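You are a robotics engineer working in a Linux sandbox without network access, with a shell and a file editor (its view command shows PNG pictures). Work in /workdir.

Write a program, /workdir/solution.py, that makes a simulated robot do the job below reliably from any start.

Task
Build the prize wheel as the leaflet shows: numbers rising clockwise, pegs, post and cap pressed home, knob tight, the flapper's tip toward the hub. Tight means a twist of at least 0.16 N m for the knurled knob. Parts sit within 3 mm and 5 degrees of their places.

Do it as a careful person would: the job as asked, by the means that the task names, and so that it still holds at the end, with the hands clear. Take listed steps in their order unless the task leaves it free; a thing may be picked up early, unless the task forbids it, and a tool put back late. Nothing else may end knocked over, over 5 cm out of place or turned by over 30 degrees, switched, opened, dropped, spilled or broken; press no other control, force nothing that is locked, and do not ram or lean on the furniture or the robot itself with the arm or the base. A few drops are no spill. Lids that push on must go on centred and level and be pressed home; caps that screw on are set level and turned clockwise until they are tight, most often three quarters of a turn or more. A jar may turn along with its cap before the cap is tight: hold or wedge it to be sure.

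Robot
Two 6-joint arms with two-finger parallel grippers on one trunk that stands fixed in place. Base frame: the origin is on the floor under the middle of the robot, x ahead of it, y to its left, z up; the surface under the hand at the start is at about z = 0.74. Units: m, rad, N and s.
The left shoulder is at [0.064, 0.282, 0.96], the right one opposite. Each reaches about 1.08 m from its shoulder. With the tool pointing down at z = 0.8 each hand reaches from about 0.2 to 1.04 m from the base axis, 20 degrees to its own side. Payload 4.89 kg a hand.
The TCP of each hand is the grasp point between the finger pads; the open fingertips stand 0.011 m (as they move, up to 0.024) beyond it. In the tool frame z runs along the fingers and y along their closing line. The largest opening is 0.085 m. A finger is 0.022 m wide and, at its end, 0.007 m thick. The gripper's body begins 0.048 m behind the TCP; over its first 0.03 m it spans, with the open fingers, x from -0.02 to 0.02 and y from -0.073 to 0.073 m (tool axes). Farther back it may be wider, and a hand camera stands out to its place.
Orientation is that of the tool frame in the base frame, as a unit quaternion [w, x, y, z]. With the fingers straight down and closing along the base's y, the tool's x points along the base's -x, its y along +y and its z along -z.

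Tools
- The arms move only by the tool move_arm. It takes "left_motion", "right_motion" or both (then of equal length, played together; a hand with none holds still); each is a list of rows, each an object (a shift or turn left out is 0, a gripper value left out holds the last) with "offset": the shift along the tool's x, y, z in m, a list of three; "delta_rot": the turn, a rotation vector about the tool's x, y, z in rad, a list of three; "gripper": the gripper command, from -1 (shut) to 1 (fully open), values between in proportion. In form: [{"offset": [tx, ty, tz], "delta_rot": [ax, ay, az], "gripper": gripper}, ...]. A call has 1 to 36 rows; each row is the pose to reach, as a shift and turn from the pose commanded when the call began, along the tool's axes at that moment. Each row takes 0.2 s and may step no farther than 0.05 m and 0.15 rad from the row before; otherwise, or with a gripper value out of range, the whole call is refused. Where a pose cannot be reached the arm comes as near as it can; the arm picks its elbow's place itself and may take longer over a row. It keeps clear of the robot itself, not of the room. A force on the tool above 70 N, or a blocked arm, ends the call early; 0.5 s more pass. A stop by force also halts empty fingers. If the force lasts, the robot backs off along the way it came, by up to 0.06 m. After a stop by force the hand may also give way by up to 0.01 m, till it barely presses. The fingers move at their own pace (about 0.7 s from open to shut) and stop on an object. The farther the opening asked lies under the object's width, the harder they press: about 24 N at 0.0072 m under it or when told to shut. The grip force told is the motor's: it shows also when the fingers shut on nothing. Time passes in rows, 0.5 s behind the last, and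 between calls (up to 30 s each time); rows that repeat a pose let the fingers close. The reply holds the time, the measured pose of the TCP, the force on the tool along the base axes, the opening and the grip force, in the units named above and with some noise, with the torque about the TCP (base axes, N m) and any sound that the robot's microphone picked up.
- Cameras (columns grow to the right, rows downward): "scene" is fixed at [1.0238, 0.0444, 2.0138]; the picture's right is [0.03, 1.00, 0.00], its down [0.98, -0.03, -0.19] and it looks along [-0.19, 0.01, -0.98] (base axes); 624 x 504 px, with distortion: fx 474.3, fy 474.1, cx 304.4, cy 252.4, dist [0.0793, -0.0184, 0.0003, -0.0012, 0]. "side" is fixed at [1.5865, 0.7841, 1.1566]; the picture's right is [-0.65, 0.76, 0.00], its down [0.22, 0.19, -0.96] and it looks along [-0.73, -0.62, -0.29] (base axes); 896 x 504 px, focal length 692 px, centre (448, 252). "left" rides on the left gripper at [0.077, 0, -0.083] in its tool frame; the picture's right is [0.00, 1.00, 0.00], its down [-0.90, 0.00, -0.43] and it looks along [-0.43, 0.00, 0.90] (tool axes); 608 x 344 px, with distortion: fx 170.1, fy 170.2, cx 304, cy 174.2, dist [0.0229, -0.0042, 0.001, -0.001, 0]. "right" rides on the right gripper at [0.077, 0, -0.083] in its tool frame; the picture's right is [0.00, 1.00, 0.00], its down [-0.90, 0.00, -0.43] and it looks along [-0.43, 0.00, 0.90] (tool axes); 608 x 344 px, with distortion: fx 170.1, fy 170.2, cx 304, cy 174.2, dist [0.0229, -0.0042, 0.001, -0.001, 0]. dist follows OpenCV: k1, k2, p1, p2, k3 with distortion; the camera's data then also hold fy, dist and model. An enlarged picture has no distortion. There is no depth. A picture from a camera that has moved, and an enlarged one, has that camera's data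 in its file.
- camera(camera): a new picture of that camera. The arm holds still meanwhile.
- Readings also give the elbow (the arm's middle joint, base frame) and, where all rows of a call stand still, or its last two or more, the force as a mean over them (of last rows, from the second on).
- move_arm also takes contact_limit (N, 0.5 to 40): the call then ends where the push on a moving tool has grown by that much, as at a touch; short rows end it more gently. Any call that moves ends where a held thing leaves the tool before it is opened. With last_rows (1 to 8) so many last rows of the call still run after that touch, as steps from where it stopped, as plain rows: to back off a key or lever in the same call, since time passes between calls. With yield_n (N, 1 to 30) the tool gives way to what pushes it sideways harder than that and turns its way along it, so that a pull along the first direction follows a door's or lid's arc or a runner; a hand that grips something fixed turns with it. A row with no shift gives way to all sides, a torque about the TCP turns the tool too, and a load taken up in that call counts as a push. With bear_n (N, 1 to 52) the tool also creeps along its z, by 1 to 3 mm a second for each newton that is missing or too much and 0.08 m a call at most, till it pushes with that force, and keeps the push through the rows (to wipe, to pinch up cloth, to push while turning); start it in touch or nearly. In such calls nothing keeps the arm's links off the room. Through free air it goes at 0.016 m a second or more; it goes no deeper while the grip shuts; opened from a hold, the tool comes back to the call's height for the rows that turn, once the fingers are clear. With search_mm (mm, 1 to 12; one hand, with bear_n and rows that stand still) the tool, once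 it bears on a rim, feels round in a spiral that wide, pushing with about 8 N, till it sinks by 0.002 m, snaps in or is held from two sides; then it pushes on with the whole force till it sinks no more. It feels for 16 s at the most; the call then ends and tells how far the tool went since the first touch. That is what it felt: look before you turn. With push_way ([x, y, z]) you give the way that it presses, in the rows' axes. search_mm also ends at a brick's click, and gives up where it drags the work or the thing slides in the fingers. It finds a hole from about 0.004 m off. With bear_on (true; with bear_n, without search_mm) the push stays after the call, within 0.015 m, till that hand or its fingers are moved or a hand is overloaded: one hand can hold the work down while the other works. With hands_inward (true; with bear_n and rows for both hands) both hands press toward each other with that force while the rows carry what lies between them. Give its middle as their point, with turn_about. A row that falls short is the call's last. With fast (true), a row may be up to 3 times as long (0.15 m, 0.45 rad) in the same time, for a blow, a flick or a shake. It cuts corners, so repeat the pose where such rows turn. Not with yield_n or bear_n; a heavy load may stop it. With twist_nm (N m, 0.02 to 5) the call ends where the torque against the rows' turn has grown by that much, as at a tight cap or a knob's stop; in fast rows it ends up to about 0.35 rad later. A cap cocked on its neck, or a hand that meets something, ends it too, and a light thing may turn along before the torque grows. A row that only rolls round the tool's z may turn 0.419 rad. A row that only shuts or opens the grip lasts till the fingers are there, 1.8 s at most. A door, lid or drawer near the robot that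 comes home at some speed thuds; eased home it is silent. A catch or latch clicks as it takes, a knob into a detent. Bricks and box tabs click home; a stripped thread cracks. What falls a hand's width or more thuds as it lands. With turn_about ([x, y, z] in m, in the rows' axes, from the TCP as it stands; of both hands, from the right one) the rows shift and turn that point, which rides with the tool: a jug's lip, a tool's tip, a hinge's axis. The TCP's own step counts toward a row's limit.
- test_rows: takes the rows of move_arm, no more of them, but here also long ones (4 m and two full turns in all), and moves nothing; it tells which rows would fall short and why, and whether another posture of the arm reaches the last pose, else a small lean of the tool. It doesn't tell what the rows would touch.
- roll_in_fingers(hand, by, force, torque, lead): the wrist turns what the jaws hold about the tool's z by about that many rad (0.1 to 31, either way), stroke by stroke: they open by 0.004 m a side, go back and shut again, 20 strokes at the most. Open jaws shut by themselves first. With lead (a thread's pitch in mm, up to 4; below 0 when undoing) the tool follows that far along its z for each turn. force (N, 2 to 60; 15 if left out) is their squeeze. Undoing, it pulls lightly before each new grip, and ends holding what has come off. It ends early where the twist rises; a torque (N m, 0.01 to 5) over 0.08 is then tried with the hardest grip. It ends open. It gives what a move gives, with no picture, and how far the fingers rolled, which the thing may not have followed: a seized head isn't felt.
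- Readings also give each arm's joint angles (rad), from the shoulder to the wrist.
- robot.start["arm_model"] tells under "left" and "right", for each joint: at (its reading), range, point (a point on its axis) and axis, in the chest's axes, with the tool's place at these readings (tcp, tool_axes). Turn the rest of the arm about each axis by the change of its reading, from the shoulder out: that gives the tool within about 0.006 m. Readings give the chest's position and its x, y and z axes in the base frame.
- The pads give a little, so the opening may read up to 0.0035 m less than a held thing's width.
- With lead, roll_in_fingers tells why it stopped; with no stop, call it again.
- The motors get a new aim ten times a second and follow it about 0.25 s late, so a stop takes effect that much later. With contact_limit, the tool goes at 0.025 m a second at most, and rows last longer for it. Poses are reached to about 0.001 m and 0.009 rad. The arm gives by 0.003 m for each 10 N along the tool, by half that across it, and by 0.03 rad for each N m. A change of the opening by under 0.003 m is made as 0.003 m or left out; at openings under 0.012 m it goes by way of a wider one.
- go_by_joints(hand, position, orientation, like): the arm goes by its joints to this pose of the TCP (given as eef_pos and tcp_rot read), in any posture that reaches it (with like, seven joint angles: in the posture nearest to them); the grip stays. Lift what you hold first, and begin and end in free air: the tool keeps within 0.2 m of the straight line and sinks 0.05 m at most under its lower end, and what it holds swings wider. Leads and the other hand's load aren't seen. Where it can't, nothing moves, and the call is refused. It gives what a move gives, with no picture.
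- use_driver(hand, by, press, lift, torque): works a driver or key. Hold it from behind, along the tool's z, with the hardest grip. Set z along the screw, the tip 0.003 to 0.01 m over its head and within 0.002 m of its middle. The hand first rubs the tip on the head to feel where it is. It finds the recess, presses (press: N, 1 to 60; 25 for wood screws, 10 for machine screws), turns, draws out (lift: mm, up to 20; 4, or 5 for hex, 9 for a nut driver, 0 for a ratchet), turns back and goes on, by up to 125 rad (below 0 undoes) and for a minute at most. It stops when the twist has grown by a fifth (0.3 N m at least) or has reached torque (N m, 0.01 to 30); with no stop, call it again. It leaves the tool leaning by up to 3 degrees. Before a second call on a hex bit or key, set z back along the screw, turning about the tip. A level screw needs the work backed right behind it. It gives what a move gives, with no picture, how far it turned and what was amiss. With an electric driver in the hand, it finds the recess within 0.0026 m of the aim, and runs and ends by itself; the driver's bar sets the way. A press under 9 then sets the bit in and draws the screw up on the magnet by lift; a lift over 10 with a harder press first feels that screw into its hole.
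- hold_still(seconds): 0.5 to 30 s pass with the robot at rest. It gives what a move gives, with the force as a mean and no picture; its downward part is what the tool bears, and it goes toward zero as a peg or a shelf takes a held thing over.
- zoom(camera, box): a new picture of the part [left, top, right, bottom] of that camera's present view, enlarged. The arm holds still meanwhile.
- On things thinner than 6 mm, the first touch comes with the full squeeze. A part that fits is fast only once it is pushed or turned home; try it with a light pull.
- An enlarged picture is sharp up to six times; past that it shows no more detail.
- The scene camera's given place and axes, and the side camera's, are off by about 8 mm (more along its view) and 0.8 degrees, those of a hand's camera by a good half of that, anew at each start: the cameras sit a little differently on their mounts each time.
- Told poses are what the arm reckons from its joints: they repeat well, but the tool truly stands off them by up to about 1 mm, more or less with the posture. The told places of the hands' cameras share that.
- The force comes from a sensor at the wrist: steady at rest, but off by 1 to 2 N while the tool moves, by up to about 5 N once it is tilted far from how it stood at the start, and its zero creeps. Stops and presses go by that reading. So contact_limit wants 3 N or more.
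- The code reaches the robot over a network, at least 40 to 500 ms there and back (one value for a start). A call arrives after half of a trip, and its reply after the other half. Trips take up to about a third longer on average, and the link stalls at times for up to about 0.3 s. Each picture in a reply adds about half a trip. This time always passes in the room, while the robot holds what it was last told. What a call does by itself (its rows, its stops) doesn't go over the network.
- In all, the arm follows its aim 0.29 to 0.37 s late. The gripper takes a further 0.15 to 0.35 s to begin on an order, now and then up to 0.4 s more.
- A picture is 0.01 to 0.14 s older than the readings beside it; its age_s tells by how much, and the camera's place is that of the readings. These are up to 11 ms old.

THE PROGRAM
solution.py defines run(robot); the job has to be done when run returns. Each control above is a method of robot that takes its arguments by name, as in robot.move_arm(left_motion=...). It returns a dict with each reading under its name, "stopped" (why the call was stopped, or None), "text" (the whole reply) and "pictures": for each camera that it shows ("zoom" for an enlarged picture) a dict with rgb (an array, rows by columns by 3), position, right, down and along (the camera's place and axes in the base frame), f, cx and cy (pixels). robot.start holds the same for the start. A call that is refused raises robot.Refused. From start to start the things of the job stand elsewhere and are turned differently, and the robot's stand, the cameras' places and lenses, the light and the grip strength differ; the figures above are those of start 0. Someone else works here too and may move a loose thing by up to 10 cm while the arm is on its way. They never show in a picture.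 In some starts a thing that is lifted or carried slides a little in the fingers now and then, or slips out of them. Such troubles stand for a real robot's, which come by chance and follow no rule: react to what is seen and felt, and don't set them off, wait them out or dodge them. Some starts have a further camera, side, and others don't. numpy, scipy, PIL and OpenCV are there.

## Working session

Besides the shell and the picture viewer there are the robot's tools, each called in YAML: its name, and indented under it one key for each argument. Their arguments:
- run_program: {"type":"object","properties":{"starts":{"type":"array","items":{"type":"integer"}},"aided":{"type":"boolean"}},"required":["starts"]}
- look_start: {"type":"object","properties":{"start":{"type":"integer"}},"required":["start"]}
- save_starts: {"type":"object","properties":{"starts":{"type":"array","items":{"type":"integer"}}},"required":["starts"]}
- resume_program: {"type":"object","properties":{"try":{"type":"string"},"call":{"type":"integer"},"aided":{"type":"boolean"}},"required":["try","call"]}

Start 0 reads:
time: 0.0
left_eef_pos: [0.6433, 0.3045, 1.0855]
left_tcp_rot: [0.0, 0.0, 1.0, 0.0]
left_force: [0.0, 0.0, 0.0]
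left_ft_torque: [0.0, 0.0, 0.0]
left_width: 0.0852
left_finger_force: 0.1
left_joint angles: [-0.031, 0.215, 0.0, 1.478, 1.691, 1.571, -0.031]
left_elbow: [0.1511, 0.416, 1.375]
right_eef_pos: [0.5412, -0.1445, 1.0589]
right_tcp_rot: [0.0, 0.0, 1.0, 0.001]
right_force: [0.0, 0.0, 0.0]
right_ft_torque: [0.0, 0.0, 0.0]
right_width: 0.0852
right_finger_force: 0.1
right_joint angles: [0.276, 0.127, 0.0, 1.649, 1.778, 1.569, 0.276]
right_elbow: [0.1099, -0.3979, 1.3819]
chest position: [-0.0, -0.0002, 0.9599]
chest axes: [[1.0, 0.0, 0.0], [0.0, 1.0, 0.0], [0.0, 0.0, 1.0]]
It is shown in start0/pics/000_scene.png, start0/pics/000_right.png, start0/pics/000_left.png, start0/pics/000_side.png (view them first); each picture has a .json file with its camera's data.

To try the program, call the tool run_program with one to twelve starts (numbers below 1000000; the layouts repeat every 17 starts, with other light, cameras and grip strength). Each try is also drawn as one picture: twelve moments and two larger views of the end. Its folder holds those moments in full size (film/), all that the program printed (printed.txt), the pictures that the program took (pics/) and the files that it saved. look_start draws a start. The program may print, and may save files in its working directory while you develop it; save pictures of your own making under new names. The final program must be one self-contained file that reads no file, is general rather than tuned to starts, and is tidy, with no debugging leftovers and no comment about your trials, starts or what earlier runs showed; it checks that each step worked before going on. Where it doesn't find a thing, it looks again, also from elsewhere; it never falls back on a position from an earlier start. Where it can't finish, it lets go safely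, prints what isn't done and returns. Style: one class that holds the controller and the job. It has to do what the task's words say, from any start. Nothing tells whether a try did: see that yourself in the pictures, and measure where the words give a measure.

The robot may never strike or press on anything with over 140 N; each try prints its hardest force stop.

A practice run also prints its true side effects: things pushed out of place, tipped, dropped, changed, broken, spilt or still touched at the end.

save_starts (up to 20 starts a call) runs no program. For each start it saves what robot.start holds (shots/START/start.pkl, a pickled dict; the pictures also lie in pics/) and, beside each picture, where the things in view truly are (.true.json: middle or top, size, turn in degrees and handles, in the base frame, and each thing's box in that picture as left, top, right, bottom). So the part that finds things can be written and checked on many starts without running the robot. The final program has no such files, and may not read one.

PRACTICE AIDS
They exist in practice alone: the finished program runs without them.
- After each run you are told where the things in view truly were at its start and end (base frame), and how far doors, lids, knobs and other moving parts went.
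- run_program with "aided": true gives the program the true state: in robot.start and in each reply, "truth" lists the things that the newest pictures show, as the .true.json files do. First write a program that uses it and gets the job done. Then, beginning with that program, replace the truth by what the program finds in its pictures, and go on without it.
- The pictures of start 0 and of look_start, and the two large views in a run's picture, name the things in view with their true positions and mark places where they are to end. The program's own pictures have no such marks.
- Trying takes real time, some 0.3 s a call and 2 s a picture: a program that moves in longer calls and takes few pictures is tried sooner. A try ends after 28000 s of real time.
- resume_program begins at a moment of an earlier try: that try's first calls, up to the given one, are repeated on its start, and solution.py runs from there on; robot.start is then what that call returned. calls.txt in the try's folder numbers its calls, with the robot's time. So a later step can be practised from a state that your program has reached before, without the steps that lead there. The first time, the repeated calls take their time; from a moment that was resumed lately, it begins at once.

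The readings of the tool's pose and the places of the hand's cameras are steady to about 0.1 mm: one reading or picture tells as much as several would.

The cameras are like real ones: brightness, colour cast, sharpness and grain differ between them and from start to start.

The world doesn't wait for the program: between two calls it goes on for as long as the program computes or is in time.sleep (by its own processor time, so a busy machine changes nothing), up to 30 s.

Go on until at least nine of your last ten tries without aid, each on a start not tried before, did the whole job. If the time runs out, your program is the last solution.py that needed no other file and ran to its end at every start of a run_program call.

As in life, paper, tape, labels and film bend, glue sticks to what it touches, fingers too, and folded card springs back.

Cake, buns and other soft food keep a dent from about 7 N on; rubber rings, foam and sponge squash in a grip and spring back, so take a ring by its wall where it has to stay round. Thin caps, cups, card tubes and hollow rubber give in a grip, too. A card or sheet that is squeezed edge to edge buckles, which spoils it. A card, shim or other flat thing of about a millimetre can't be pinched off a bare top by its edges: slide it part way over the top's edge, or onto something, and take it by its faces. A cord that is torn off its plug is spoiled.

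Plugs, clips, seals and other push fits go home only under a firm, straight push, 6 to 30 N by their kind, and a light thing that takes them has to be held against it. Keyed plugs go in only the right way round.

```bash
cd /workdir; ls -laR . | head -50; nproc; free -g; python3 -c "import cv2, scipy, numpy; print(cv2.__version__, scipy.__version__, numpy.__version__)"
```

```text
.:
total 16
drwxr-xr-x  4 agent agent 4096 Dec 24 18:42 .
drwxr-xr-x 22 root  root  4096 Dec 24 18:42 ..
drwxr-xr-x  2 agent agent 4096 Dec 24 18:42 pics
drwxr-xr-x  3 agent agent 4096 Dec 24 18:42 start0

./pics:
total 8
drwxr-xr-x 2 agent agent 4096 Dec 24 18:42 .
drwxr-xr-x 4 agent agent 4096 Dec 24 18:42 ..

./start0:
total 12
drwxr-xr-x 3 agent agent 4096 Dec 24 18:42 .
drwxr-xr-x 4 agent agent 4096 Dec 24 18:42 ..
drwxr-xr-x 2 agent agent 4096 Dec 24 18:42 pics

./start0/pics:
total 1712
drwxr-xr-x 2 agent agent   4096 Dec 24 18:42 .
drwxr-xr-x 3 agent agent   4096 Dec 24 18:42 ..
-rw-r--r-- 1 agent agent    269 Jan  1  1970 000_left.json
-rw-r--r-- 1 agent agent 314997 Jan  1  1970 000_left.png
-rw-r--r-- 1 agent agent    273 Jan  1  1970 000_right.json
-rw-r--r-- 1 agent agent 299319 Jan  1  1970 000_right.png
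-rw-r--r-- 1 agent agent    275 Jan  1  1970 000_scene.json
-rw-r--r-- 1 agent agent 374601 Jan  1  1970 000_scene.png
-rw-r--r-- 1 agent agent    197 Jan  1  1970 000_side.json
-rw-r--r-- 1 agent agent 732784 Jan  1  1970 000_side.png
2
               total        used        free      shared  buff/cache   available
Mem:               3           0           3           0           0           3
Swap:              0           0           0
4.12.0 1.16.1 2.3.5
```

View /workdir/start0/pics/000_scene.png

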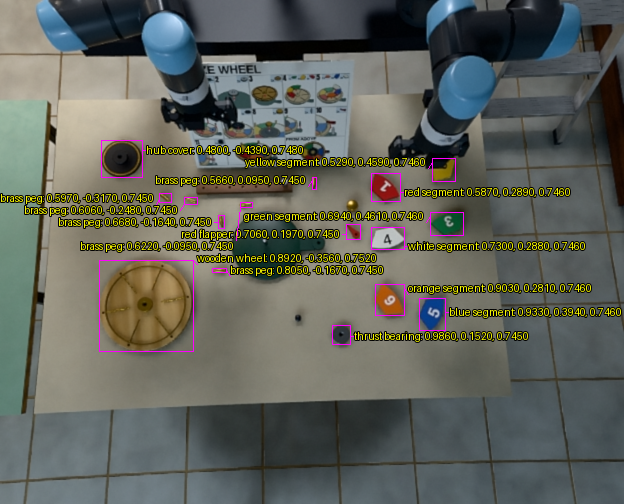

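View /workdir/start0/pics/000_right.png

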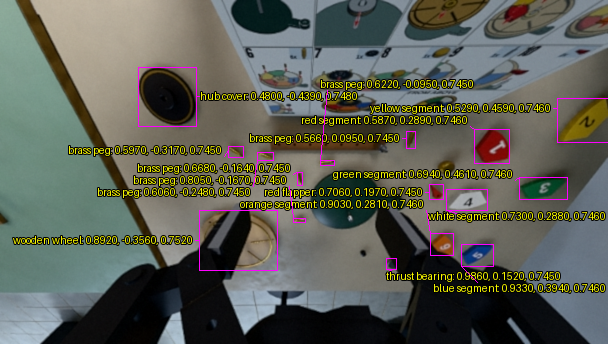

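View /workdir/start0/pics/000_left.png

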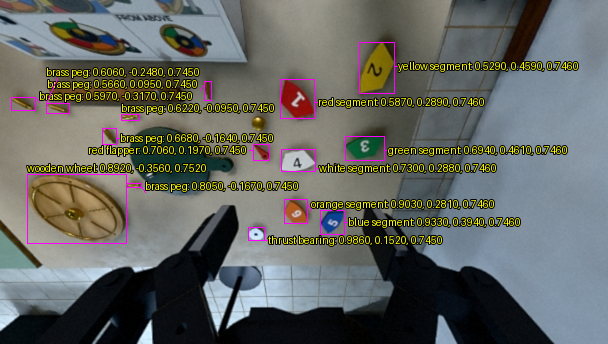

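View /workdir/start0/pics/000_side.png

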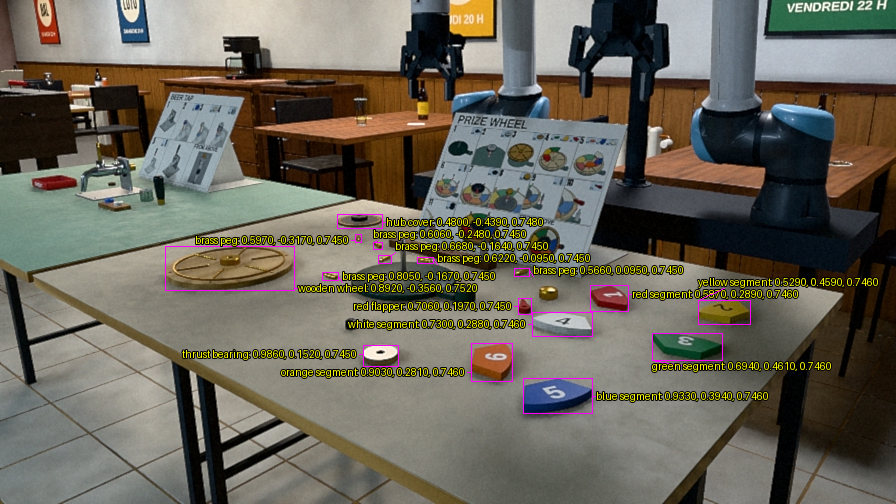

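save_starts:
  starts: [0,1,2,3,4,5,6,7,8,9,10,11,12,13,14,15,16]

```text
shots/0: start.pkl, pics/000_scene.true.json, pics/000_right.true.json, pics/000_left.true.json, pics/000_side.true.json
shots/1: start.pkl, pics/000_scene.true.json, pics/000_right.true.json, pics/000_left.true.json, pics/000_side.true.json
shots/2: start.pkl, pics/000_scene.true.json, pics/000_right.true.json, pics/000_left.true.json, pics/000_side.true.json
shots/3: start.pkl, pics/000_scene.true.json, pics/000_right.true.json, pics/000_left.true.json, pics/000_side.true.json
shots/4: start.pkl, pics/000_scene.true.json, pics/000_right.true.json, pics/000_left.true.json, pics/000_side.true.json
shots/5: start.pkl, pics/000_scene.true.json, pics/000_right.true.json, pics/000_left.true.json, pics/000_side.true.json
shots/6: start.pkl, pics/000_scene.true.json, pics/000_right.true.json, pics/000_left.true.json, pics/000_side.true.json
shots/7: start.pkl, pics/000_scene.true.json, pics/000_right.true.json, pics/000_left.true.json, pics/000_side.true.json
shots/8: start.pkl, pics/000_scene.true.json, pics/000_right.true.json, pics/000_left.true.json, pics/000_side.true.json
shots/9: start.pkl, pics/000_scene.true.json, pics/000_right.true.json, pics/000_left.true.json, pics/000_side.true.json
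shots/10: start.pkl, pics/000_scene.true.json, pics/000_right.true.json, pics/000_left.true.json, pics/000_side.true.json
shots/11: start.pkl, pics/000_scene.true.json, pics/000_right.true.json, pics/000_left.true.json, pics/000_side.true.json
shots/12: start.pkl, pics/000_scene.true.json, pics/000_right.true.json, pics/000_left.true.json, pics/000_side.true.json
shots/13: start.pkl, pics/000_scene.true.json, pics/000_right.true.json, pics/000_left.true.json, pics/000_side.true.json
shots/14: start.pkl, pics/000_scene.true.json, pics/000_right.true.json, pics/000_left.true.json, pics/000_side.true.json
shots/15: start.pkl, pics/000_scene.true.json, pics/000_right.true.json, pics/000_left.true.json, pics/000_side.true.json
shots/16: start.pkl, pics/000_scene.true.json, pics/000_right.true.json, pics/000_left.true.json, pics/000_side.true.json
```

```bash
cd /workdir; cat start0/pics/*.json; ls -R shots | head -40; ls pics
```

```text
{"position": [0.5668, 0.3046, 1.1677], "right": [0.0, 1.0, 0.0014], "down": [0.9028, -0.0005, 0.4301], "along": [0.4301, 0.0013, -0.9028], "f": 170.1, "cx": 304.0, "cy": 174.2, "fy": 170.2, "dist": [0.0229, -0.0042, 0.001, -0.001, 0], "model": "radial", "age_s": 0.047}{"position": [0.4647, -0.1444, 1.1421], "right": [0.0004, 1.0, 0.0027], "down": [0.9024, -0.0016, 0.4308], "along": [0.4308, 0.0023, -0.9024], "f": 170.1, "cx": 304.0, "cy": 174.2, "fy": 170.2, "dist": [0.0229, -0.0042, 0.001, -0.001, 0], "model": "radial", "age_s": 0.041}{"position": [1.0238, 0.0444, 2.0138], "right": [0.0295, 0.9996, 0.0], "down": [0.9817, -0.029, -0.1882], "along": [-0.1881, 0.0056, -0.9821], "f": 474.3, "cx": 304.4, "cy": 252.4, "fy": 474.1, "dist": [0.0793, -0.0184, 0.0003, -0.0012, 0], "model": "radial", "age_s": 0.047}{"position": [1.5865, 0.7841, 1.1566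], "right": [-0.645, 0.7642, 0.0], "down": [0.2199, 0.1856, -0.9577], "along": [-0.7318, -0.6177, -0.2878], "f": 692.4, "cx": 448.0, "cy": 252.0, "age_s": 0.107}shots:
0
1
10
11
12
13
14
15
16
2
3
4
5
6
7
8
9

shots/0:
pics
start.pkl

shots/0/pics:
000_left.json
000_left.png
000_left.true.json
000_right.json
000_right.png
000_right.true.json
000_scene.json
000_scene.png
000_scene.true.json
000_side.json
000_side.png
000_side.true.json

shots/1:
pics
start.pkl
```

```bash
cd /workdir; cat shots/0/pics/000_scene.true.json; echo; python3 -c "
import pickle
d=pickle.load(open('shots/0/start.pkl','rb'))
for k,v in d.items():
    if k=='pictures':
        for c,p in v.items(): print(c,{a:(b if a!='rgb' else b.shape) for a,b in p.items()})
    else: print(k,repr(v))
"; for i in $(seq 0 16); do ls shots/$i/pics | grep png | tr '\n' ' '; echo; done
```

```text
{"time_s": 0.0, "things": [{"name": "thrust bearing", "centre": [0.986, 0.152, 0.745], "size": [0.048, 0.048, 0.01], "yaw": -78.0, "tilt": 0, "foot_top_z": [0.74, 0.75], "box": [332, 325, 350, 344]}, {"name": "wooden wheel", "centre": [0.892, -0.356, 0.752], "size": [0.236, 0.235, 0.024], "yaw": -171.0, "tilt": 0, "foot_top_z": [0.74, 0.764], "box": [99, 260, 193, 351]}, {"name": "red segment", "centre": [0.587, 0.289, 0.746], "size": [0.095, 0.053, 0.012], "yaw": -137.0, "tilt": 0, "foot_top_z": [0.74, 0.752], "box": [371, 173, 400, 201]}, {"name": "yellow segment", "centre": [0.529, 0.459, 0.746], "size": [0.095, 0.053, 0.012], "yaw": -18.0, "tilt": 0, "foot_top_z": [0.74, 0.752], "box": [432, 158, 455, 181]}, {"name": "green segment", "centre": [0.694, 0.461, 0.746], "size": [0.095, 0.053, 0.012], "yaw": -76.0, "tilt": 0, "foot_top_z": [0.74, 0.752], "box": [430, 212, 463, 235]}, {"name": "white segment", "centre": [0.73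, 0.288, 0.746], "size": [0.095, 0.053, 0.012], "yaw": 101.0, "tilt": 0, "foot_top_z": [0.74, 0.752], "box": [371, 227, 404, 249]}, {"name": "blue segment", "centre": [0.933, 0.394, 0.746], "size": [0.095, 0.053, 0.012], "yaw": 153.0, "tilt": 0, "foot_top_z": [0.74, 0.752], "box": [419, 298, 445, 330]}, {"name": "orange segment", "centre": [0.903, 0.281, 0.746], "size": [0.095, 0.053, 0.012], "yaw": -147.0, "tilt": 0, "foot_top_z": [0.74, 0.752], "box": [375, 284, 404, 315]}, {"name": "hub cover", "centre": [0.48, -0.439, 0.748], "size": [0.11, 0.11, 0.016], "yaw": 178.0, "tilt": 0, "foot_top_z": [0.74, 0.756], "box": [101, 140, 142, 177]}, {"name": "red flapper", "centre": [0.706, 0.197, 0.745], "size": [0.05, 0.021, 0.01], "yaw": 40.0, "tilt": 0, "foot_top_z": [0.74, 0.75], "box": [346, 224, 360, 239]}, {"name": "brass peg", "centre": [0.805, -0.167, 0.745], "size": [0.01, 0.01, 0.036], "yaw": 94.0, "tilt": 90, "foot_top_z": [0.74, 0.75], "box": [212, 268, 226, 272]}, {"name": "brass peg", "centre": [0.597, -0.317, 0.745], "size": [0.01, 0.01, 0.036], "yaw": -128.0, "tilt": 90, "foot_top_z": [0.74, 0.75], "box": [159, 193, 171, 202]}, {"name": "brass peg", "centre": [0.566, 0.095, 0.745], "size": [0.01, 0.01, 0.036], "yaw": 177.0, "tilt": 90, "foot_top_z": [0.74, 0.75], "box": [312, 177, 316, 189]}, {"name": "brass peg", "centre": [0.668, -0.164, 0.745], "size": [0.01, 0.01, 0.036], "yaw": -170.0, "tilt": 90, "foot_top_z": [0.74, 0.75], "box": [218, 215, 224, 228]}, {"name": "brass peg", "centre": [0.622, -0.095, 0.745], "size": [0.01, 0.01, 0.036], "yaw": -81.0, "tilt": 90, "foot_top_z": [0.74, 0.75], "box": [240, 202, 252, 207]}, {"name": "brass peg", "centre": [0.606, -0.248, 0.745], "size": [0.01, 0.01, 0.036], "yaw": 66.0, "tilt": 90, "foot_top_z": [0.74, 0.75], "box":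 [184, 197, 197, 204]}]}
stopped None
text 'time: 0.0\nleft_eef_pos: [0.6433, 0.3045, 1.0855]\nleft_tcp_rot: [0.0, 0.0, 1.0, 0.0]\nleft_force: [0.0, 0.0, 0.0]\nleft_ft_torque: [0.0, 0.0, 0.0]\nleft_width: 0.0852\nleft_finger_force: 0.1\nleft_joint angles: [-0.031, 0.215, 0.0, 1.478, 1.691, 1.571, -0.031]\nleft_elbow: [0.1511, 0.416, 1.375]\nright_eef_pos: [0.5412, -0.1445, 1.0589]\nright_tcp_rot: [0.0, 0.0, 1.0, 0.001]\nright_force: [0.0, 0.0, 0.0]\nright_ft_torque: [0.0, 0.0, 0.0]\nright_width: 0.0852\nright_finger_force: 0.1\nright_joint angles: [0.276, 0.127, 0.0, 1.649, 1.778, 1.569, 0.276]\nright_elbow: [0.1099, -0.3979, 1.3819]\nchest position: [-0.0, -0.0002, 0.9599]\nchest axes: [[1.0, 0.0, 0.0], [0.0, 1.0, 0.0], [0.0, 0.0, 1.0]]'
time 0.0
left_eef_pos [0.6433, 0.3045, 1.0855]
left_tcp_rot [0.0, 0.0, 1.0, 0.0]
left_force [0.0, 0.0, 0.0]
left_ft_torque [0.0, 0.0, 0.0]
left_width 0.0852
left_finger_force 0.1
left_joint angles [-0.031, 0.215, 0.0, 1.478, 1.691, 1.571, -0.031]
left_elbow [0.1511, 0.416, 1.375]
right_eef_pos [0.5412, -0.1445, 1.0589]
right_tcp_rot [0.0, 0.0, 1.0, 0.001]
right_force [0.0, 0.0, 0.0]
right_ft_torque [0.0, 0.0, 0.0]
right_width 0.0852
right_finger_force 0.1
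right_joint angles [0.276, 0.127, 0.0, 1.649, 1.778, 1.569, 0.276]
right_elbow [0.1099, -0.3979, 1.3819]
chest position [-0.0, -0.0002, 0.9599]
chest axes [[1.0, 0.0, 0.0], [0.0, 1.0, 0.0], [0.0, 0.0, 1.0]]
scene {'position': array([1.0238, 0.0444, 2.0138]), 'right': array([0.0295, 0.9996, 0.    ]), 'down': array([ 0.9817, -0.029 , -0.1882]), 'along': array([-0.1881,  0.0056, -0.9821]), 'f': 474.3, 'cx': 304.4, 'cy': 252.4, 'fy': 474.1, 'dist': array([ 0.0793, -0.0184,  0.0003, -0.0012,  0.    ]), 'model': 'radial', 'age_s': 0.047, 'rgb': (504, 624, 3)}
right {'position': array([ 0.4647, -0.1444,  1.1421]), 'right': array([4.0e-04, 1.0e+00, 2.7e-03]), 'down': array([ 0.9024, -0.0016,  0.4308]), 'along': array([ 0.4308,  0.0023, -0.9024]), 'f': 170.1, 'cx': 304.0, 'cy': 174.2, 'fy': 170.2, 'dist': array([ 0.0229, -0.0042,  0.001 , -0.001 ,  0.    ]), 'model': 'radial', 'age_s': 0.041, 'rgb': (344, 608, 3)}
left {'position': array([0.5668, 0.3046, 1.1677]), 'right': array([0.    , 1.    , 0.0014]), 'down': array([ 9.028e-01, -5.000e-04,  4.301e-01]), 'along': array([ 0.4301,  0.0013, -0.9028]), 'f': 170.1, 'cx': 304.0, 'cy': 174.2, 'fy': 170.2, 'dist': array([ 0.0229, -0.0042,  0.001 , -0.001 ,  0.    ]), 'model': 'radial', 'age_s': 0.047, 'rgb': (344, 608, 3)}
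side {'position': array([1.5865, 0.7841, 1.1566]), 'right': array([-0.645 ,  0.7642,  0.    ]), 'down': array([ 0.2199,  0.1856, -0.9577]), 'along': array([-0.7318, -0.6177, -0.2878]), 'f': 692.4, 'cx': 448.0, 'cy': 252.0, 'age_s': 0.107, 'rgb': (504, 896, 3)}
arm_model {'left': {'at': [-0.03211, 0.21415, 0.0, 1.47847, 1.69192, 1.57062, -0.03229], 'range': [[-2.96706, 2.96706], [-1.65806, 1.95477], [0.0, 0.0], [0.03491, 2.86234], [-1.15192, 4.76475], [-2.96706, 2.96706], [-3.05433, 3.05433]], 'point': [[0.06, 0.42, 0.0], [0.0644, 0.2821, 0.0], [0.0644, 0.2821, 0.0], [0.1505, 0.4159, 0.4153], [0.5394, 0.4284, 0.3676], [0.5435, 0.3015, 0.3676], [0.6434, 0.3047, 0.2676]], 'axis': [[0.0, 0.0, -1.0], [-0.0322, 0.9995, 0.0], [0.0, 0.0, 0.0], [-0.0322, 0.9995, 0.0], [0.0322, -0.9995, 0.0], [0.9995, 0.0322, -0.0007], [0.0007, 0.0003, 1.0]], 'slides': [False, False, False, False, False, False, False], 'tcp': [0.6433, 0.3046, 0.1255], 'tool_axes': [[-1.0, 0.0001, 0.0007], [0.0001, 1.0, -0.0003], [-0.0007, -0.0003, -1.0]]}, 'right': {'at': [0.27541, 0.12828, 0.0, 1.64969, 1.77814, 1.56992, 0.27559], 'range': [[-2.96706, 2.96706], [-1.65806, 1.95477], [0.0, 0.0], [0.03491, 2.86234], [-1.15192, 4.76475], [-2.96706, 2.96706], [-3.05433, 3.05433]], 'point': [[0.06, -0.42, 0.0], [0.0225, -0.2872, 0.0], [0.0225, -0.2872, 0.0], [0.1104, -0.3985, 0.4215], [0.4796, -0.2942, 0.3409], [0.445, -0.1719, 0.3409], [0.5413, -0.1447, 0.2409]], 'axis': [[0.0, 0.0, 1.0], [-0.2719, 0.9623, 0.0], [0.0, 0.0, 0.0], [-0.2719, 0.9623, 0.0], [0.2719, -0.9623, 0.0], [-0.9623, -0.2719, -0.0003], [0.0, 0.0009, -1.0]], 'slides': [False, False, False, False, False, False, False], 'tcp': [0.5413, -0.1445, 0.0989], 'tool_axes': [[-1.0, 0.0001, 0.0], [0.0001, 1.0, 0.0009], [0.0, 0.0009, -1.0]]}}
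000_left.png 000_right.png 000_scene.png 000_side.png 
000_left.png 000_right.png 000_scene.png 000_side.png 
000_left.png 000_right.png 000_scene.png 000_side.png 
000_left.png 000_right.png 000_scene.png 000_side.png 
000_left.png 000_right.png 000_scene.png 000_side.png 
000_left.png 000_right.png 000_scene.png 000_side.png 
000_left.png 000_right.png 000_scene.png 000_side.png 
000_left.png 000_right.png 000_scene.png 000_side.png 
000_left.png 000_right.png 000_scene.png 000_side.png 
000_left.png 000_right.png 000_scene.png 000_side.png 
000_left.png 000_right.png 000_scene.png 000_side.png 
000_left.png 000_right.png 000_scene.png 000_side.png 
000_left.png 000_right.png 000_scene.png 000_side.png 
000_left.png 000_right.png 000_scene.png 000_side.png 
000_left.png 000_right.png 000_scene.png 000_side.png 
000_left.png 000_right.png 000_scene.png 000_side.png 
000_left.png 000_right.png 000_scene.png 000_side.png 
```

```bash
cd /workdir; mkdir -p view; python3 -c "
import cv2, numpy as np
for g in range(3):
    ims=[cv2.imread(f'shots/{i}/pics/000_scene.png')[20:440] for i in range(g*6,min(17,g*6+6))]
    while len(ims)<6: ims.append(ims[0]*0)
    cv2.imwrite(f'view/scenes{g}.png',np.vstack([np.hstack(ims[:3]),np.hstack(ims[3:])]))
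"
```

```text
(no output)
```

View /workdir/view/scenes0.png

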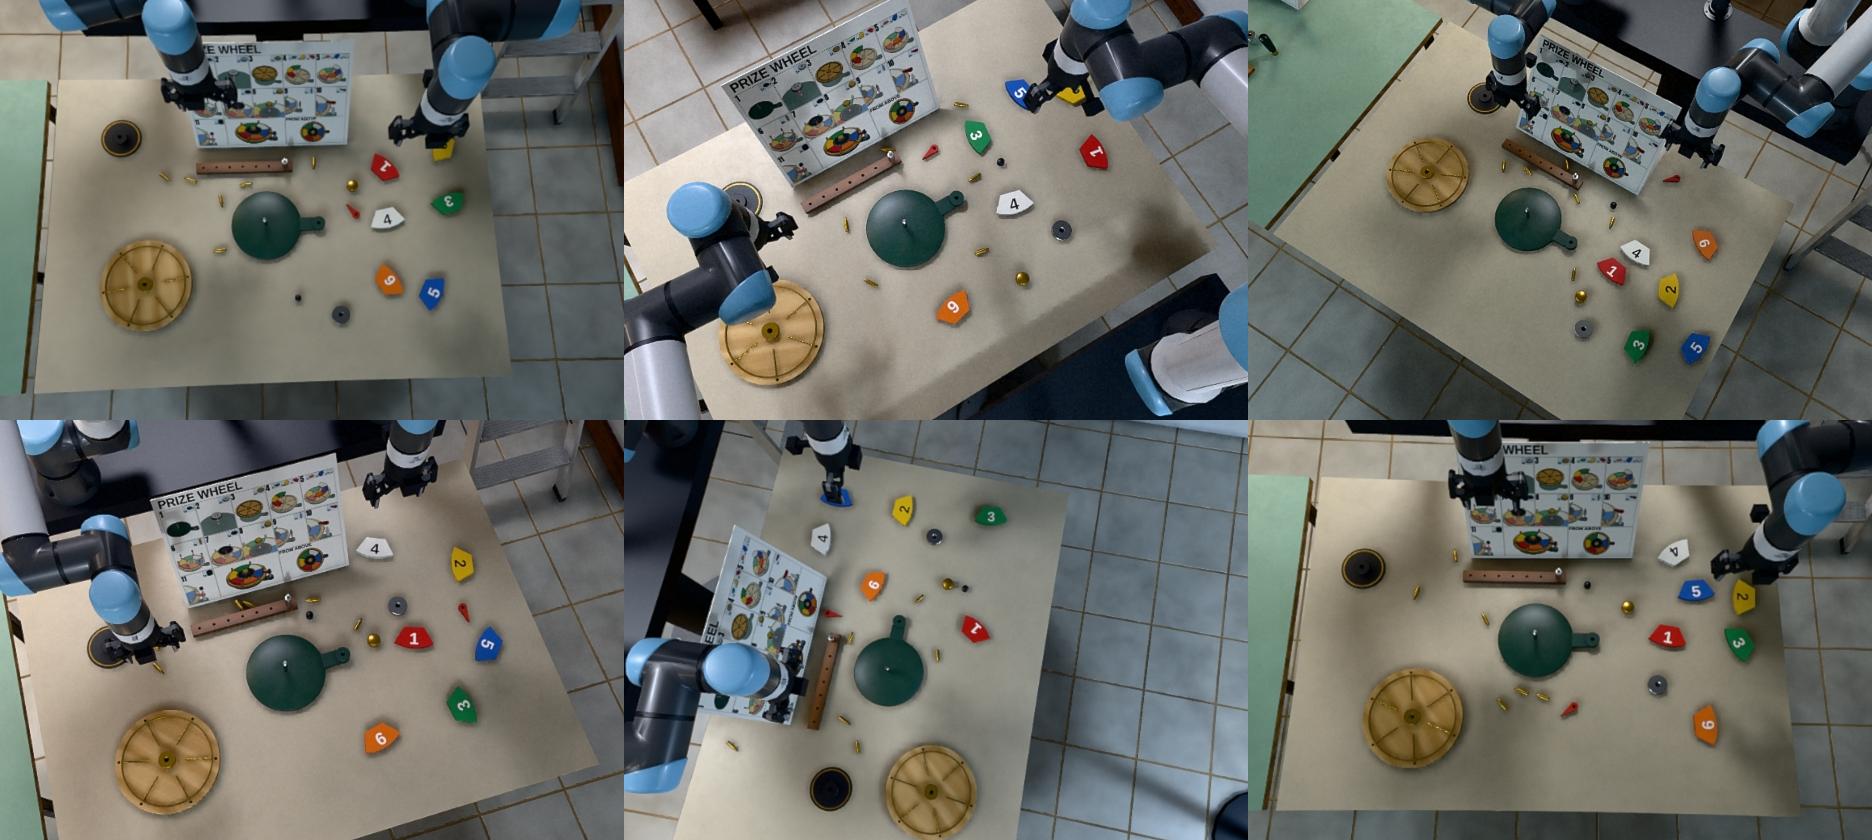

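View /workdir/view/scenes1.png

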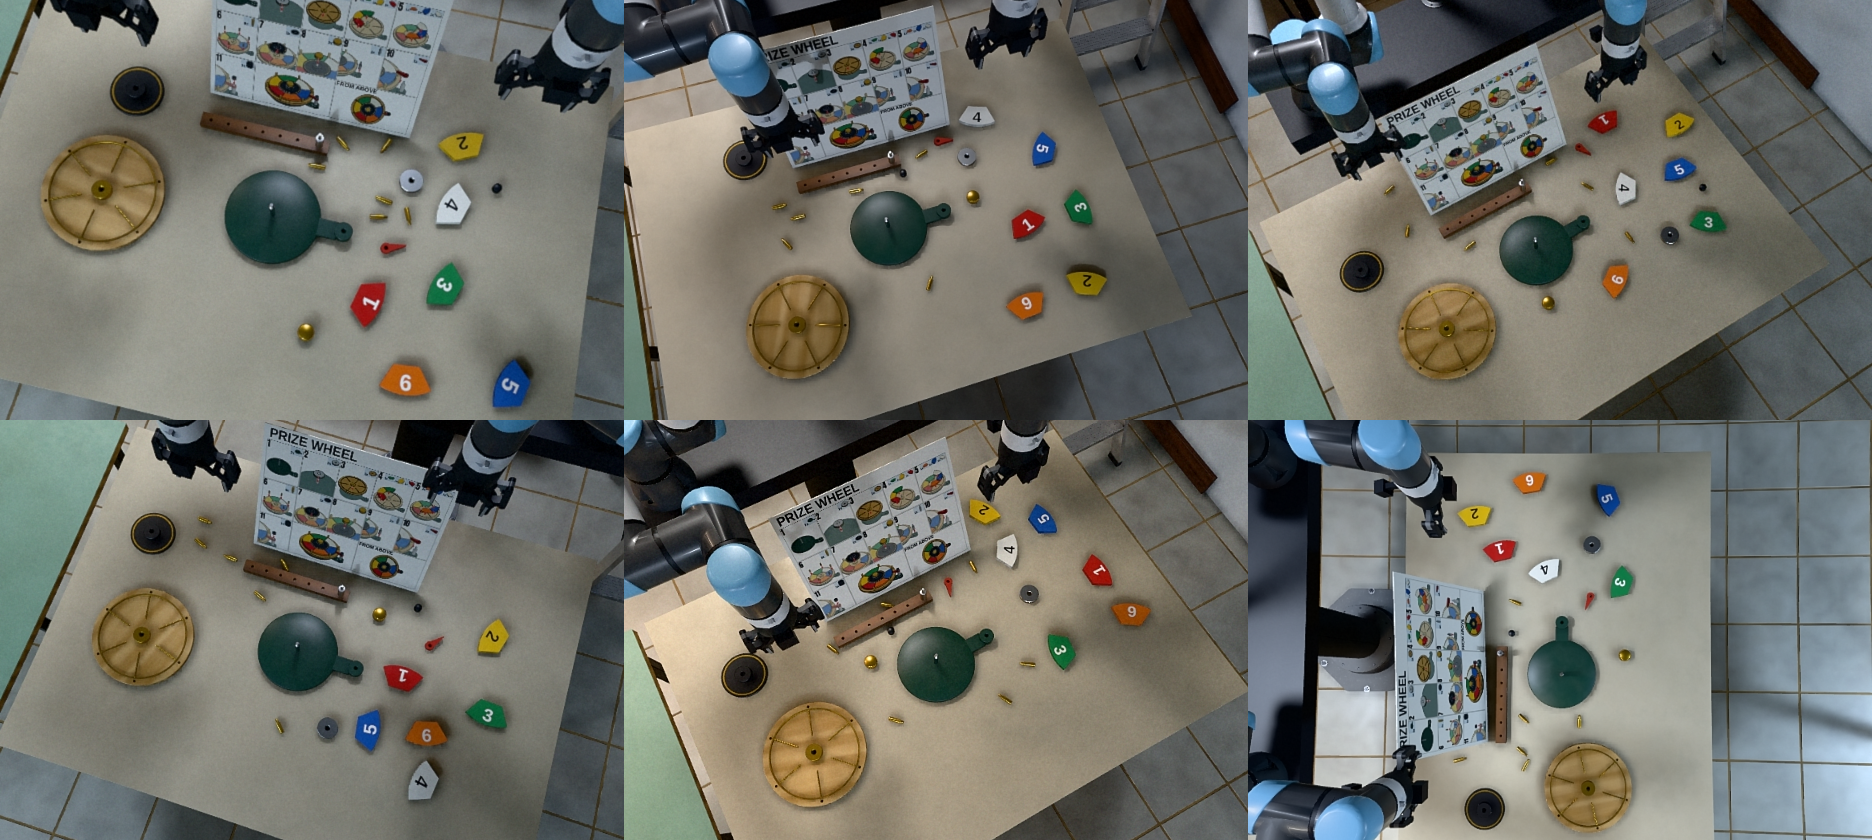

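View /workdir/view/scenes2.png

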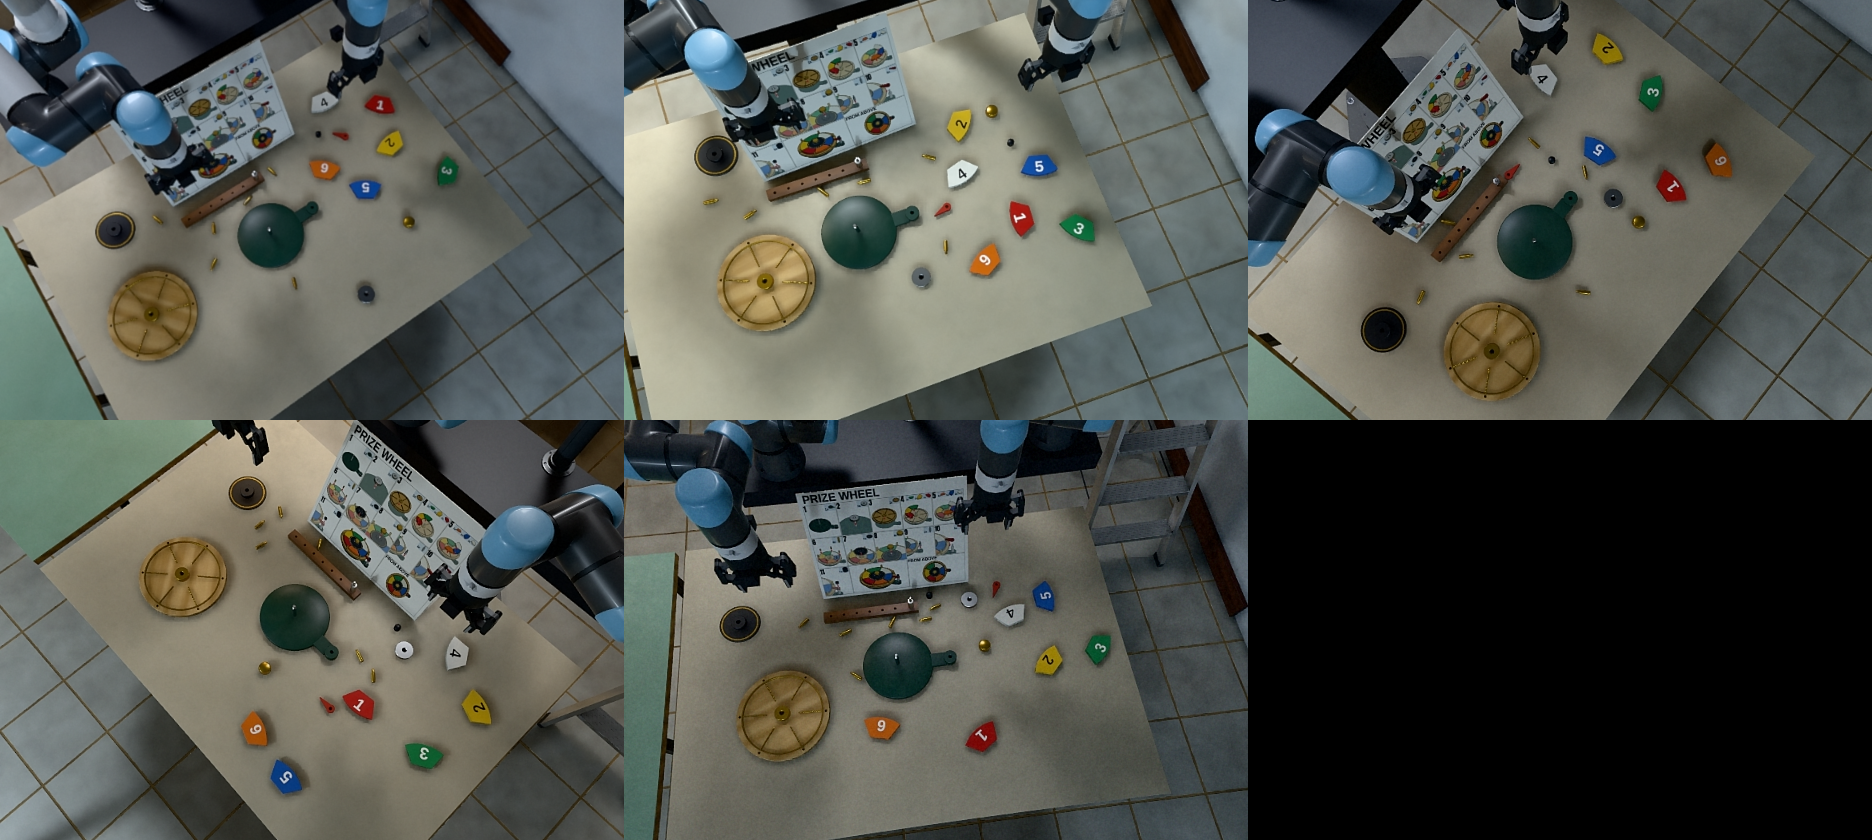

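```bash
cd /workdir; cat > solution.py <<'EOF'
import pickle
def run(robot):
    print(dir(robot))
    print(robot.start.get("truth"))
    for cam,box in [("scene",[180,50,360,175]),("side",[420,105,640,275]),("side",[430,110,540,195]),("side",[520,115,630,200]),("side",[420,165,530,250]),("side",[500,170,610,265]),
                    ("side",[320,200,540,330]),("side",[160,230,310,310]),("side",[480,260,660,350]),("side",[330,300,420,380]),("side",[320,200,400,245]),("scene",[190,165,370,300]),("scene",[90,250,200,360])]:
        r=robot.zoom(camera=cam,box=box)
        p=r["pictures"]["zoom"]
        print({k:(v if k!='rgb' else v.shape) for k,v in p.items()})
    print(r["text"])
    print(r.keys())
    print(r.get("truth"))
EOF
python3 -c "
import json
for i in range(17):
    th={}
    for c in ['scene','side','left','right']:
        for t in json.load(open(f'shots/{i}/pics/000_{c}.true.json'))['things']:
            th[(t['name'],tuple(t.get('centre',t.get('top'))))]=t
    print(i)
    print('  '+'; '.join(f\"{k[0]} {k[1]} {t.get('yaw')}\" for k,t in sorted(th.items())))
"
```

```text
0
  blue segment (0.933, 0.394, 0.746) 153.0; brass peg (0.566, 0.095, 0.745) 177.0; brass peg (0.597, -0.317, 0.745) -128.0; brass peg (0.606, -0.248, 0.745) 66.0; brass peg (0.622, -0.095, 0.745) -81.0; brass peg (0.668, -0.164, 0.745) -170.0; brass peg (0.805, -0.167, 0.745) 94.0; green segment (0.694, 0.461, 0.746) -76.0; hub cover (0.48, -0.439, 0.748) 178.0; orange segment (0.903, 0.281, 0.746) -147.0; red flapper (0.706, 0.197, 0.745) 40.0; red segment (0.587, 0.289, 0.746) -137.0; thrust bearing (0.986, 0.152, 0.745) -78.0; white segment (0.73, 0.288, 0.746) 101.0; wooden wheel (0.892, -0.356, 0.752) -171.0; yellow segment (0.529, 0.459, 0.746) -18.0
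1
  blue segment (0.767, -0.437, 0.746) -172.0; brass peg (0.469, -0.14, 0.745) 80.0; brass peg (0.537, 0.127, 0.745) -147.0; brass peg (0.635, -0.22, 0.745) -87.0; brass peg (0.691, 0.109, 0.745) 161.0; brass peg (0.805, -0.071, 0.745) -124.0; brass peg (0.817, -0.291, 0.745) 50.0; green segment (0.725, -0.283, 0.746) 172.0; hub cover (0.866, 0.307, 0.748) 25.0; orange segment (0.385, -0.014, 0.746) 103.0; red flapper (0.746, -0.157, 0.745) -77.0; red segment (0.54, -0.505, 0.746) -9.0; thrust bearing (0.416, -0.331, 0.745) -111.0; white segment (0.532, -0.267, 0.746) -104.0; wooden wheel (0.553, 0.374, 0.752) 71.0; yellow segment (0.701, -0.556, 0.746) 90.0
2
  blue segment (0.862, 0.425, 0.746) 171.0; brass peg (0.587, -0.136, 0.745) 39.0; brass peg (0.663, -0.056, 0.745) 53.0; brass peg (0.664, -0.222, 0.745) -108.0; brass peg (0.676, 0.068, 0.745) -167.0; brass peg (0.691, -0.29, 0.745) -151.0; brass peg (0.861, 0.054, 0.745) 23.0; green segment (0.936, 0.294, 0.746) -174.0; hub cover (0.525, -0.465, 0.748) 61.0; orange segment (0.591, 0.32, 0.746) 54.0; red flapper (0.467, 0.148, 0.745) 132.0; red segment (0.794, 0.141, 0.746) 80.0; thrust bearing (0.976, 0.154, 0.745) -106.0; white segment (0.714, 0.172, 0.746) 87.0; wooden wheel (0.827, -0.462, 0.752) 86.0; yellow segment (0.762, 0.296, 0.746) -156.0
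3
  blue segment (0.767, 0.446, 0.746) -41.0; brass peg (0.492, -0.101, 0.745) -161.0; brass peg (0.494, -0.079, 0.745) 46.0; brass peg (0.528, 0.077, 0.745) 81.0; brass peg (0.531, -0.312, 0.745) -33.0; brass peg (0.593, -0.328, 0.745) -154.0; brass peg (0.622, 0.164, 0.745) -46.0; green segment (0.889, 0.33, 0.746) -174.0; hub cover (0.504, -0.427, 0.748) 161.0; orange segment (0.904, 0.123, 0.746) 104.0; red flapper (0.67, 0.424, 0.745) -178.0; red segment (0.695, 0.282, 0.746) 70.0; thrust bearing (0.604, 0.272, 0.745) 124.0; white segment (0.438, 0.269, 0.746) 66.0; wooden wheel (0.815, -0.356, 0.752) 45.0; yellow segment (0.545, 0.463, 0.746) -15.0
4
  blue segment (0.538, 0.331, 0.746) 1.0; brass peg (0.431, -0.411, 0.745) 151.0; brass peg (0.665, -0.068, 0.745) -98.0; brass peg (0.702, -0.293, 0.745) 158.0; brass peg (0.751, -0.353, 0.745) -67.0; brass peg (0.83, 0.078, 0.745) 52.0; brass peg (0.914, -0.071, 0.745) 105.0; green segment (0.987, 0.363, 0.746) 11.0; hub cover (0.707, -0.469, 0.748) 95.0; orange segment (0.694, 0.094, 0.746) 75.0; red flapper (0.604, -0.012, 0.745) 180.0; red segment (0.999, 0.02, 0.746) 147.0; thrust bearing (0.838, 0.269, 0.745) 108.0; white segment (0.522, 0.197, 0.746) 96.0; wooden wheel (0.964, -0.426, 0.752) -37.0; yellow segment (0.733, 0.332, 0.746) 89.0
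5
  blue segment (0.603, 0.367, 0.746) 96.0; brass peg (0.516, -0.255, 0.745) 11.0; brass peg (0.622, -0.347, 0.745) 167.0; brass peg (0.687, -0.17, 0.745) 28.0; brass peg (0.871, -0.072, 0.745) 68.0; brass peg (0.884, -0.02, 0.745) 70.0; brass peg (0.903, -0.119, 0.745) 44.0; green segment (0.739, 0.47, 0.746) 27.0; hub cover (0.558, -0.486, 0.748) -159.0; orange segment (0.946, 0.374, 0.746) -178.0; red flapper (0.916, 0.045, 0.745) 127.0; red segment (0.725, 0.292, 0.746) 81.0; thrust bearing (0.85, 0.263, 0.745) -99.0; white segment (0.502, 0.32, 0.746) -56.0; wooden wheel (0.938, -0.329, 0.752) 37.0; yellow segment (0.621, 0.488, 0.746) -3.0
6
  blue segment (1.002, 0.364, 0.746) -14.0; brass peg (0.591, 0.047, 0.745) 158.0; brass peg (0.607, -0.039, 0.745) -126.0; brass peg (0.666, -0.08, 0.745) 93.0; brass peg (0.704, 0.066, 0.745) 81.0; brass peg (0.726, 0.12, 0.745) -157.0; brass peg (0.741, 0.063, 0.745) -80.0; green segment (0.847, 0.216, 0.746) -19.0; hub cover (0.595, -0.476, 0.748) 112.0; orange segment (1.036, 0.174, 0.746) 97.0; red flapper (0.795, 0.104, 0.745) -69.0; red segment (0.911, 0.077, 0.746) 167.0; thrust bearing (0.653, 0.111, 0.745) -78.0; white segment (0.686, 0.203, 0.746) -17.0; wooden wheel (0.82, -0.474, 0.752) 84.0; yellow segment (0.555, 0.198, 0.746) -64.0
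7
  blue segment (0.706, 0.347, 0.746) -32.0; brass peg (0.625, 0.043, 0.745) 107.0; brass peg (0.658, -0.335, 0.745) -93.0; brass peg (0.672, -0.142, 0.745) -96.0; brass peg (0.699, -0.298, 0.745) 88.0; brass peg (0.757, -0.34, 0.745) 28.0; brass peg (0.952, -0.033, 0.745) -34.0; green segment (0.88, 0.374, 0.746) -176.0; hub cover (0.509, -0.391, 0.748) 26.0; orange segment (1.069, 0.171, 0.746) -86.0; red flapper (0.606, 0.109, 0.745) -100.0; red segment (0.879, 0.238, 0.746) 107.0; thrust bearing (0.666, 0.153, 0.745) -102.0; white segment (0.566, 0.213, 0.746) 70.0; wooden wheel (0.957, -0.355, 0.752) 163.0; yellow segment (1.06, 0.324, 0.746) -113.0
8
  blue segment (0.737, 0.307, 0.746) 82.0; brass peg (0.389, -0.392, 0.745) 108.0; brass peg (0.521, -0.401, 0.745) -31.0; brass peg (0.538, 0.027, 0.745) -90.0; brass peg (0.642, -0.283, 0.745) 100.0; brass peg (0.652, 0.07, 0.745) 28.0; brass peg (0.836, 0.086, 0.745) -177.0; green segment (0.904, 0.285, 0.746) 52.0; hub cover (0.561, -0.548, 0.748) -67.0; orange segment (0.913, -0.009, 0.746) 125.0; red flapper (0.553, 0.12, 0.745) -157.0; red segment (0.509, 0.217, 0.746) -91.0; thrust bearing (0.884, 0.177, 0.745) -36.0; white segment (0.713, 0.153, 0.746) -35.0; wooden wheel (0.81, -0.431, 0.752) 87.0; yellow segment (0.621, 0.387, 0.746) 93.0
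9
  blue segment (0.964, 0.07, 0.746) -172.0; brass peg (0.593, -0.464, 0.745) -94.0; brass peg (0.645, -0.238, 0.745) 133.0; brass peg (0.654, -0.453, 0.745) -113.0; brass peg (0.667, -0.371, 0.745) 85.0; brass peg (0.738, -0.269, 0.745) -112.0; brass peg (1.02, -0.126, 0.745) 44.0; green segment (0.845, 0.319, 0.746) 87.0; hub cover (0.666, -0.574, 0.748) 56.0; orange segment (0.933, 0.198, 0.746) 106.0; red flapper (0.72, 0.162, 0.745) -40.0; red segment (0.826, 0.111, 0.746) -89.0; thrust bearing (0.991, -0.019, 0.745) -81.0; white segment (1.039, 0.219, 0.746) -9.0; wooden wheel (0.918, -0.498, 0.752) -18.0; yellow segment (0.668, 0.29, 0.746) -16.0
10
  blue segment (0.581, 0.396, 0.746) -177.0; brass peg (0.597, -0.072, 0.745) -129.0; brass peg (0.61, 0.171, 0.745) 177.0; brass peg (0.636, -0.244, 0.745) -158.0; brass peg (0.866, -0.189, 0.745) -133.0; brass peg (0.898, 0.156, 0.745) 55.0; brass peg (0.945, 0.063, 0.745) 27.0; green segment (0.908, 0.247, 0.746) -9.0; hub cover (0.591, -0.458, 0.748) 42.0; orange segment (0.911, 0.448, 0.746) -125.0; red flapper (0.628, 0.088, 0.745) 159.0; red segment (0.774, 0.438, 0.746) 179.0; thrust bearing (0.742, 0.257, 0.745) 17.0; white segment (0.611, 0.271, 0.746) 146.0; wooden wheel (0.842, -0.387, 0.752) 74.0; yellow segment (0.484, 0.271, 0.746) -152.0
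11
  blue segment (0.967, 0.35, 0.746) -69.0; brass peg (0.563, -0.377, 0.745) -166.0; brass peg (0.709, 0.06, 0.745) -21.0; brass peg (0.733, -0.354, 0.745) 141.0; brass peg (0.737, -0.265, 0.745) 140.0; brass peg (0.743, -0.39, 0.745) -118.0; brass peg (0.89, -0.27, 0.745) -90.0; green segment (1.005, 0.113, 0.746) -108.0; hub cover (0.633, -0.508, 0.748) 173.0; orange segment (0.748, 0.395, 0.746) -170.0; red flapper (0.914, 0.063, 0.745) 70.0; red segment (0.666, 0.203, 0.746) -166.0; thrust bearing (0.922, 0.221, 0.745) -43.0; white segment (0.794, 0.147, 0.746) -154.0; wooden wheel (0.914, -0.446, 0.752) -166.0; yellow segment (0.595, 0.301, 0.746) -170.0
12
  blue segment (0.777, 0.215, 0.746) -124.0; brass peg (0.522, -0.336, 0.745) 18.0; brass peg (0.579, 0.018, 0.745) -170.0; brass peg (0.615, -0.09, 0.745) -75.0; brass peg (0.632, -0.215, 0.745) -26.0; brass peg (0.723, -0.27, 0.745) 125.0; brass peg (0.895, -0.109, 0.745) 162.0; green segment (0.867, 0.447, 0.746) -52.0; hub cover (0.484, -0.449, 0.748) 142.0; orange segment (0.659, 0.149, 0.746) -135.0; red flapper (0.593, 0.253, 0.745) 40.0; red segment (0.578, 0.413, 0.746) 43.0; thrust bearing (1.028, 0.039, 0.745) 48.0; white segment (0.473, 0.272, 0.746) 81.0; wooden wheel (0.753, -0.474, 0.752) 41.0; yellow segment (0.703, 0.361, 0.746) -80.0
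13
  blue segment (0.726, 0.453, 0.746) 75.0; brass peg (0.541, -0.369, 0.745) -96.0; brass peg (0.606, -0.286, 0.745) -72.0; brass peg (0.609, -0.096, 0.745) 33.0; brass peg (0.609, 0.192, 0.745) 58.0; brass peg (0.617, 0.012, 0.745) 85.0; brass peg (0.85, 0.154, 0.745) 163.0; green segment (0.912, 0.488, 0.746) 42.0; hub cover (0.425, -0.326, 0.748) -97.0; orange segment (0.916, 0.237, 0.746) -61.0; red flapper (0.756, 0.178, 0.745) 107.0; red segment (0.841, 0.361, 0.746) -5.0; thrust bearing (0.9, 0.071, 0.745) -17.0; white segment (0.678, 0.255, 0.746) 106.0; wooden wheel (0.785, -0.291, 0.752) 98.0; yellow segment (0.55, 0.299, 0.746) 141.0
14
  blue segment (0.766, 0.191, 0.746) -174.0; brass peg (0.59, -0.191, 0.745) 26.0; brass peg (0.626, 0.105, 0.745) -3.0; brass peg (0.659, -0.376, 0.745) 107.0; brass peg (0.68, -0.227, 0.745) -133.0; brass peg (0.776, 0.129, 0.745) 142.0; brass peg (0.964, -0.11, 0.745) 33.0; green segment (0.775, 0.397, 0.746) 117.0; hub cover (0.641, -0.492, 0.748) 32.0; orange segment (1.021, 0.363, 0.746) 152.0; red flapper (0.631, 0.014, 0.745) -95.0; red segment (0.969, 0.235, 0.746) 164.0; thrust bearing (0.873, 0.122, 0.745) 90.0; white segment (0.538, 0.251, 0.746) -13.0; wooden wheel (0.88, -0.363, 0.752) 91.0; yellow segment (0.617, 0.41, 0.746) 174.0
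15
  blue segment (1.044, 0.1, 0.746) -92.0; brass peg (0.541, -0.301, 0.745) -146.0; brass peg (0.551, -0.453, 0.745) -124.0; brass peg (0.62, -0.464, 0.745) 1.0; brass peg (0.661, -0.413, 0.745) -9.0; brass peg (0.69, 0.007, 0.745) 71.0; brass peg (0.702, 0.07, 0.745) 47.0; green segment (0.759, 0.294, 0.746) -59.0; hub cover (0.577, -0.566, 0.748) 36.0; orange segment (1.021, -0.038, 0.746) -110.0; red flapper (0.844, 0.04, 0.745) 89.0; red segment (0.779, 0.098, 0.746) 97.0; thrust bearing (0.594, 0.078, 0.745) -174.0; white segment (0.503, 0.18, 0.746) 32.0; wooden wheel (0.882, -0.487, 0.752) -138.0; yellow segment (0.576, 0.307, 0.746) -112.0
16
  blue segment (0.591, 0.294, 0.746) -178.0; brass peg (0.581, -0.017, 0.745) 108.0; brass peg (0.582, -0.389, 0.745) 131.0; brass peg (0.611, -0.142, 0.745) -32.0; brass peg (0.615, -0.049, 0.745) 94.0; brass peg (0.626, -0.276, 0.745) 107.0; brass peg (0.755, -0.255, 0.745) 50.0; green segment (0.763, 0.405, 0.746) 142.0; hub cover (0.559, -0.562, 0.748) 16.0; orange segment (0.905, -0.201, 0.746) -105.0; red flapper (0.549, 0.162, 0.745) 156.0; red segment (0.964, 0.054, 0.746) -57.0; thrust bearing (0.571, 0.083, 0.745) 156.0; white segment (0.636, 0.192, 0.746) -74.0; wooden wheel (0.835, -0.448, 0.752) 117.0; yellow segment (0.785, 0.266, 0.746) -45.0
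```

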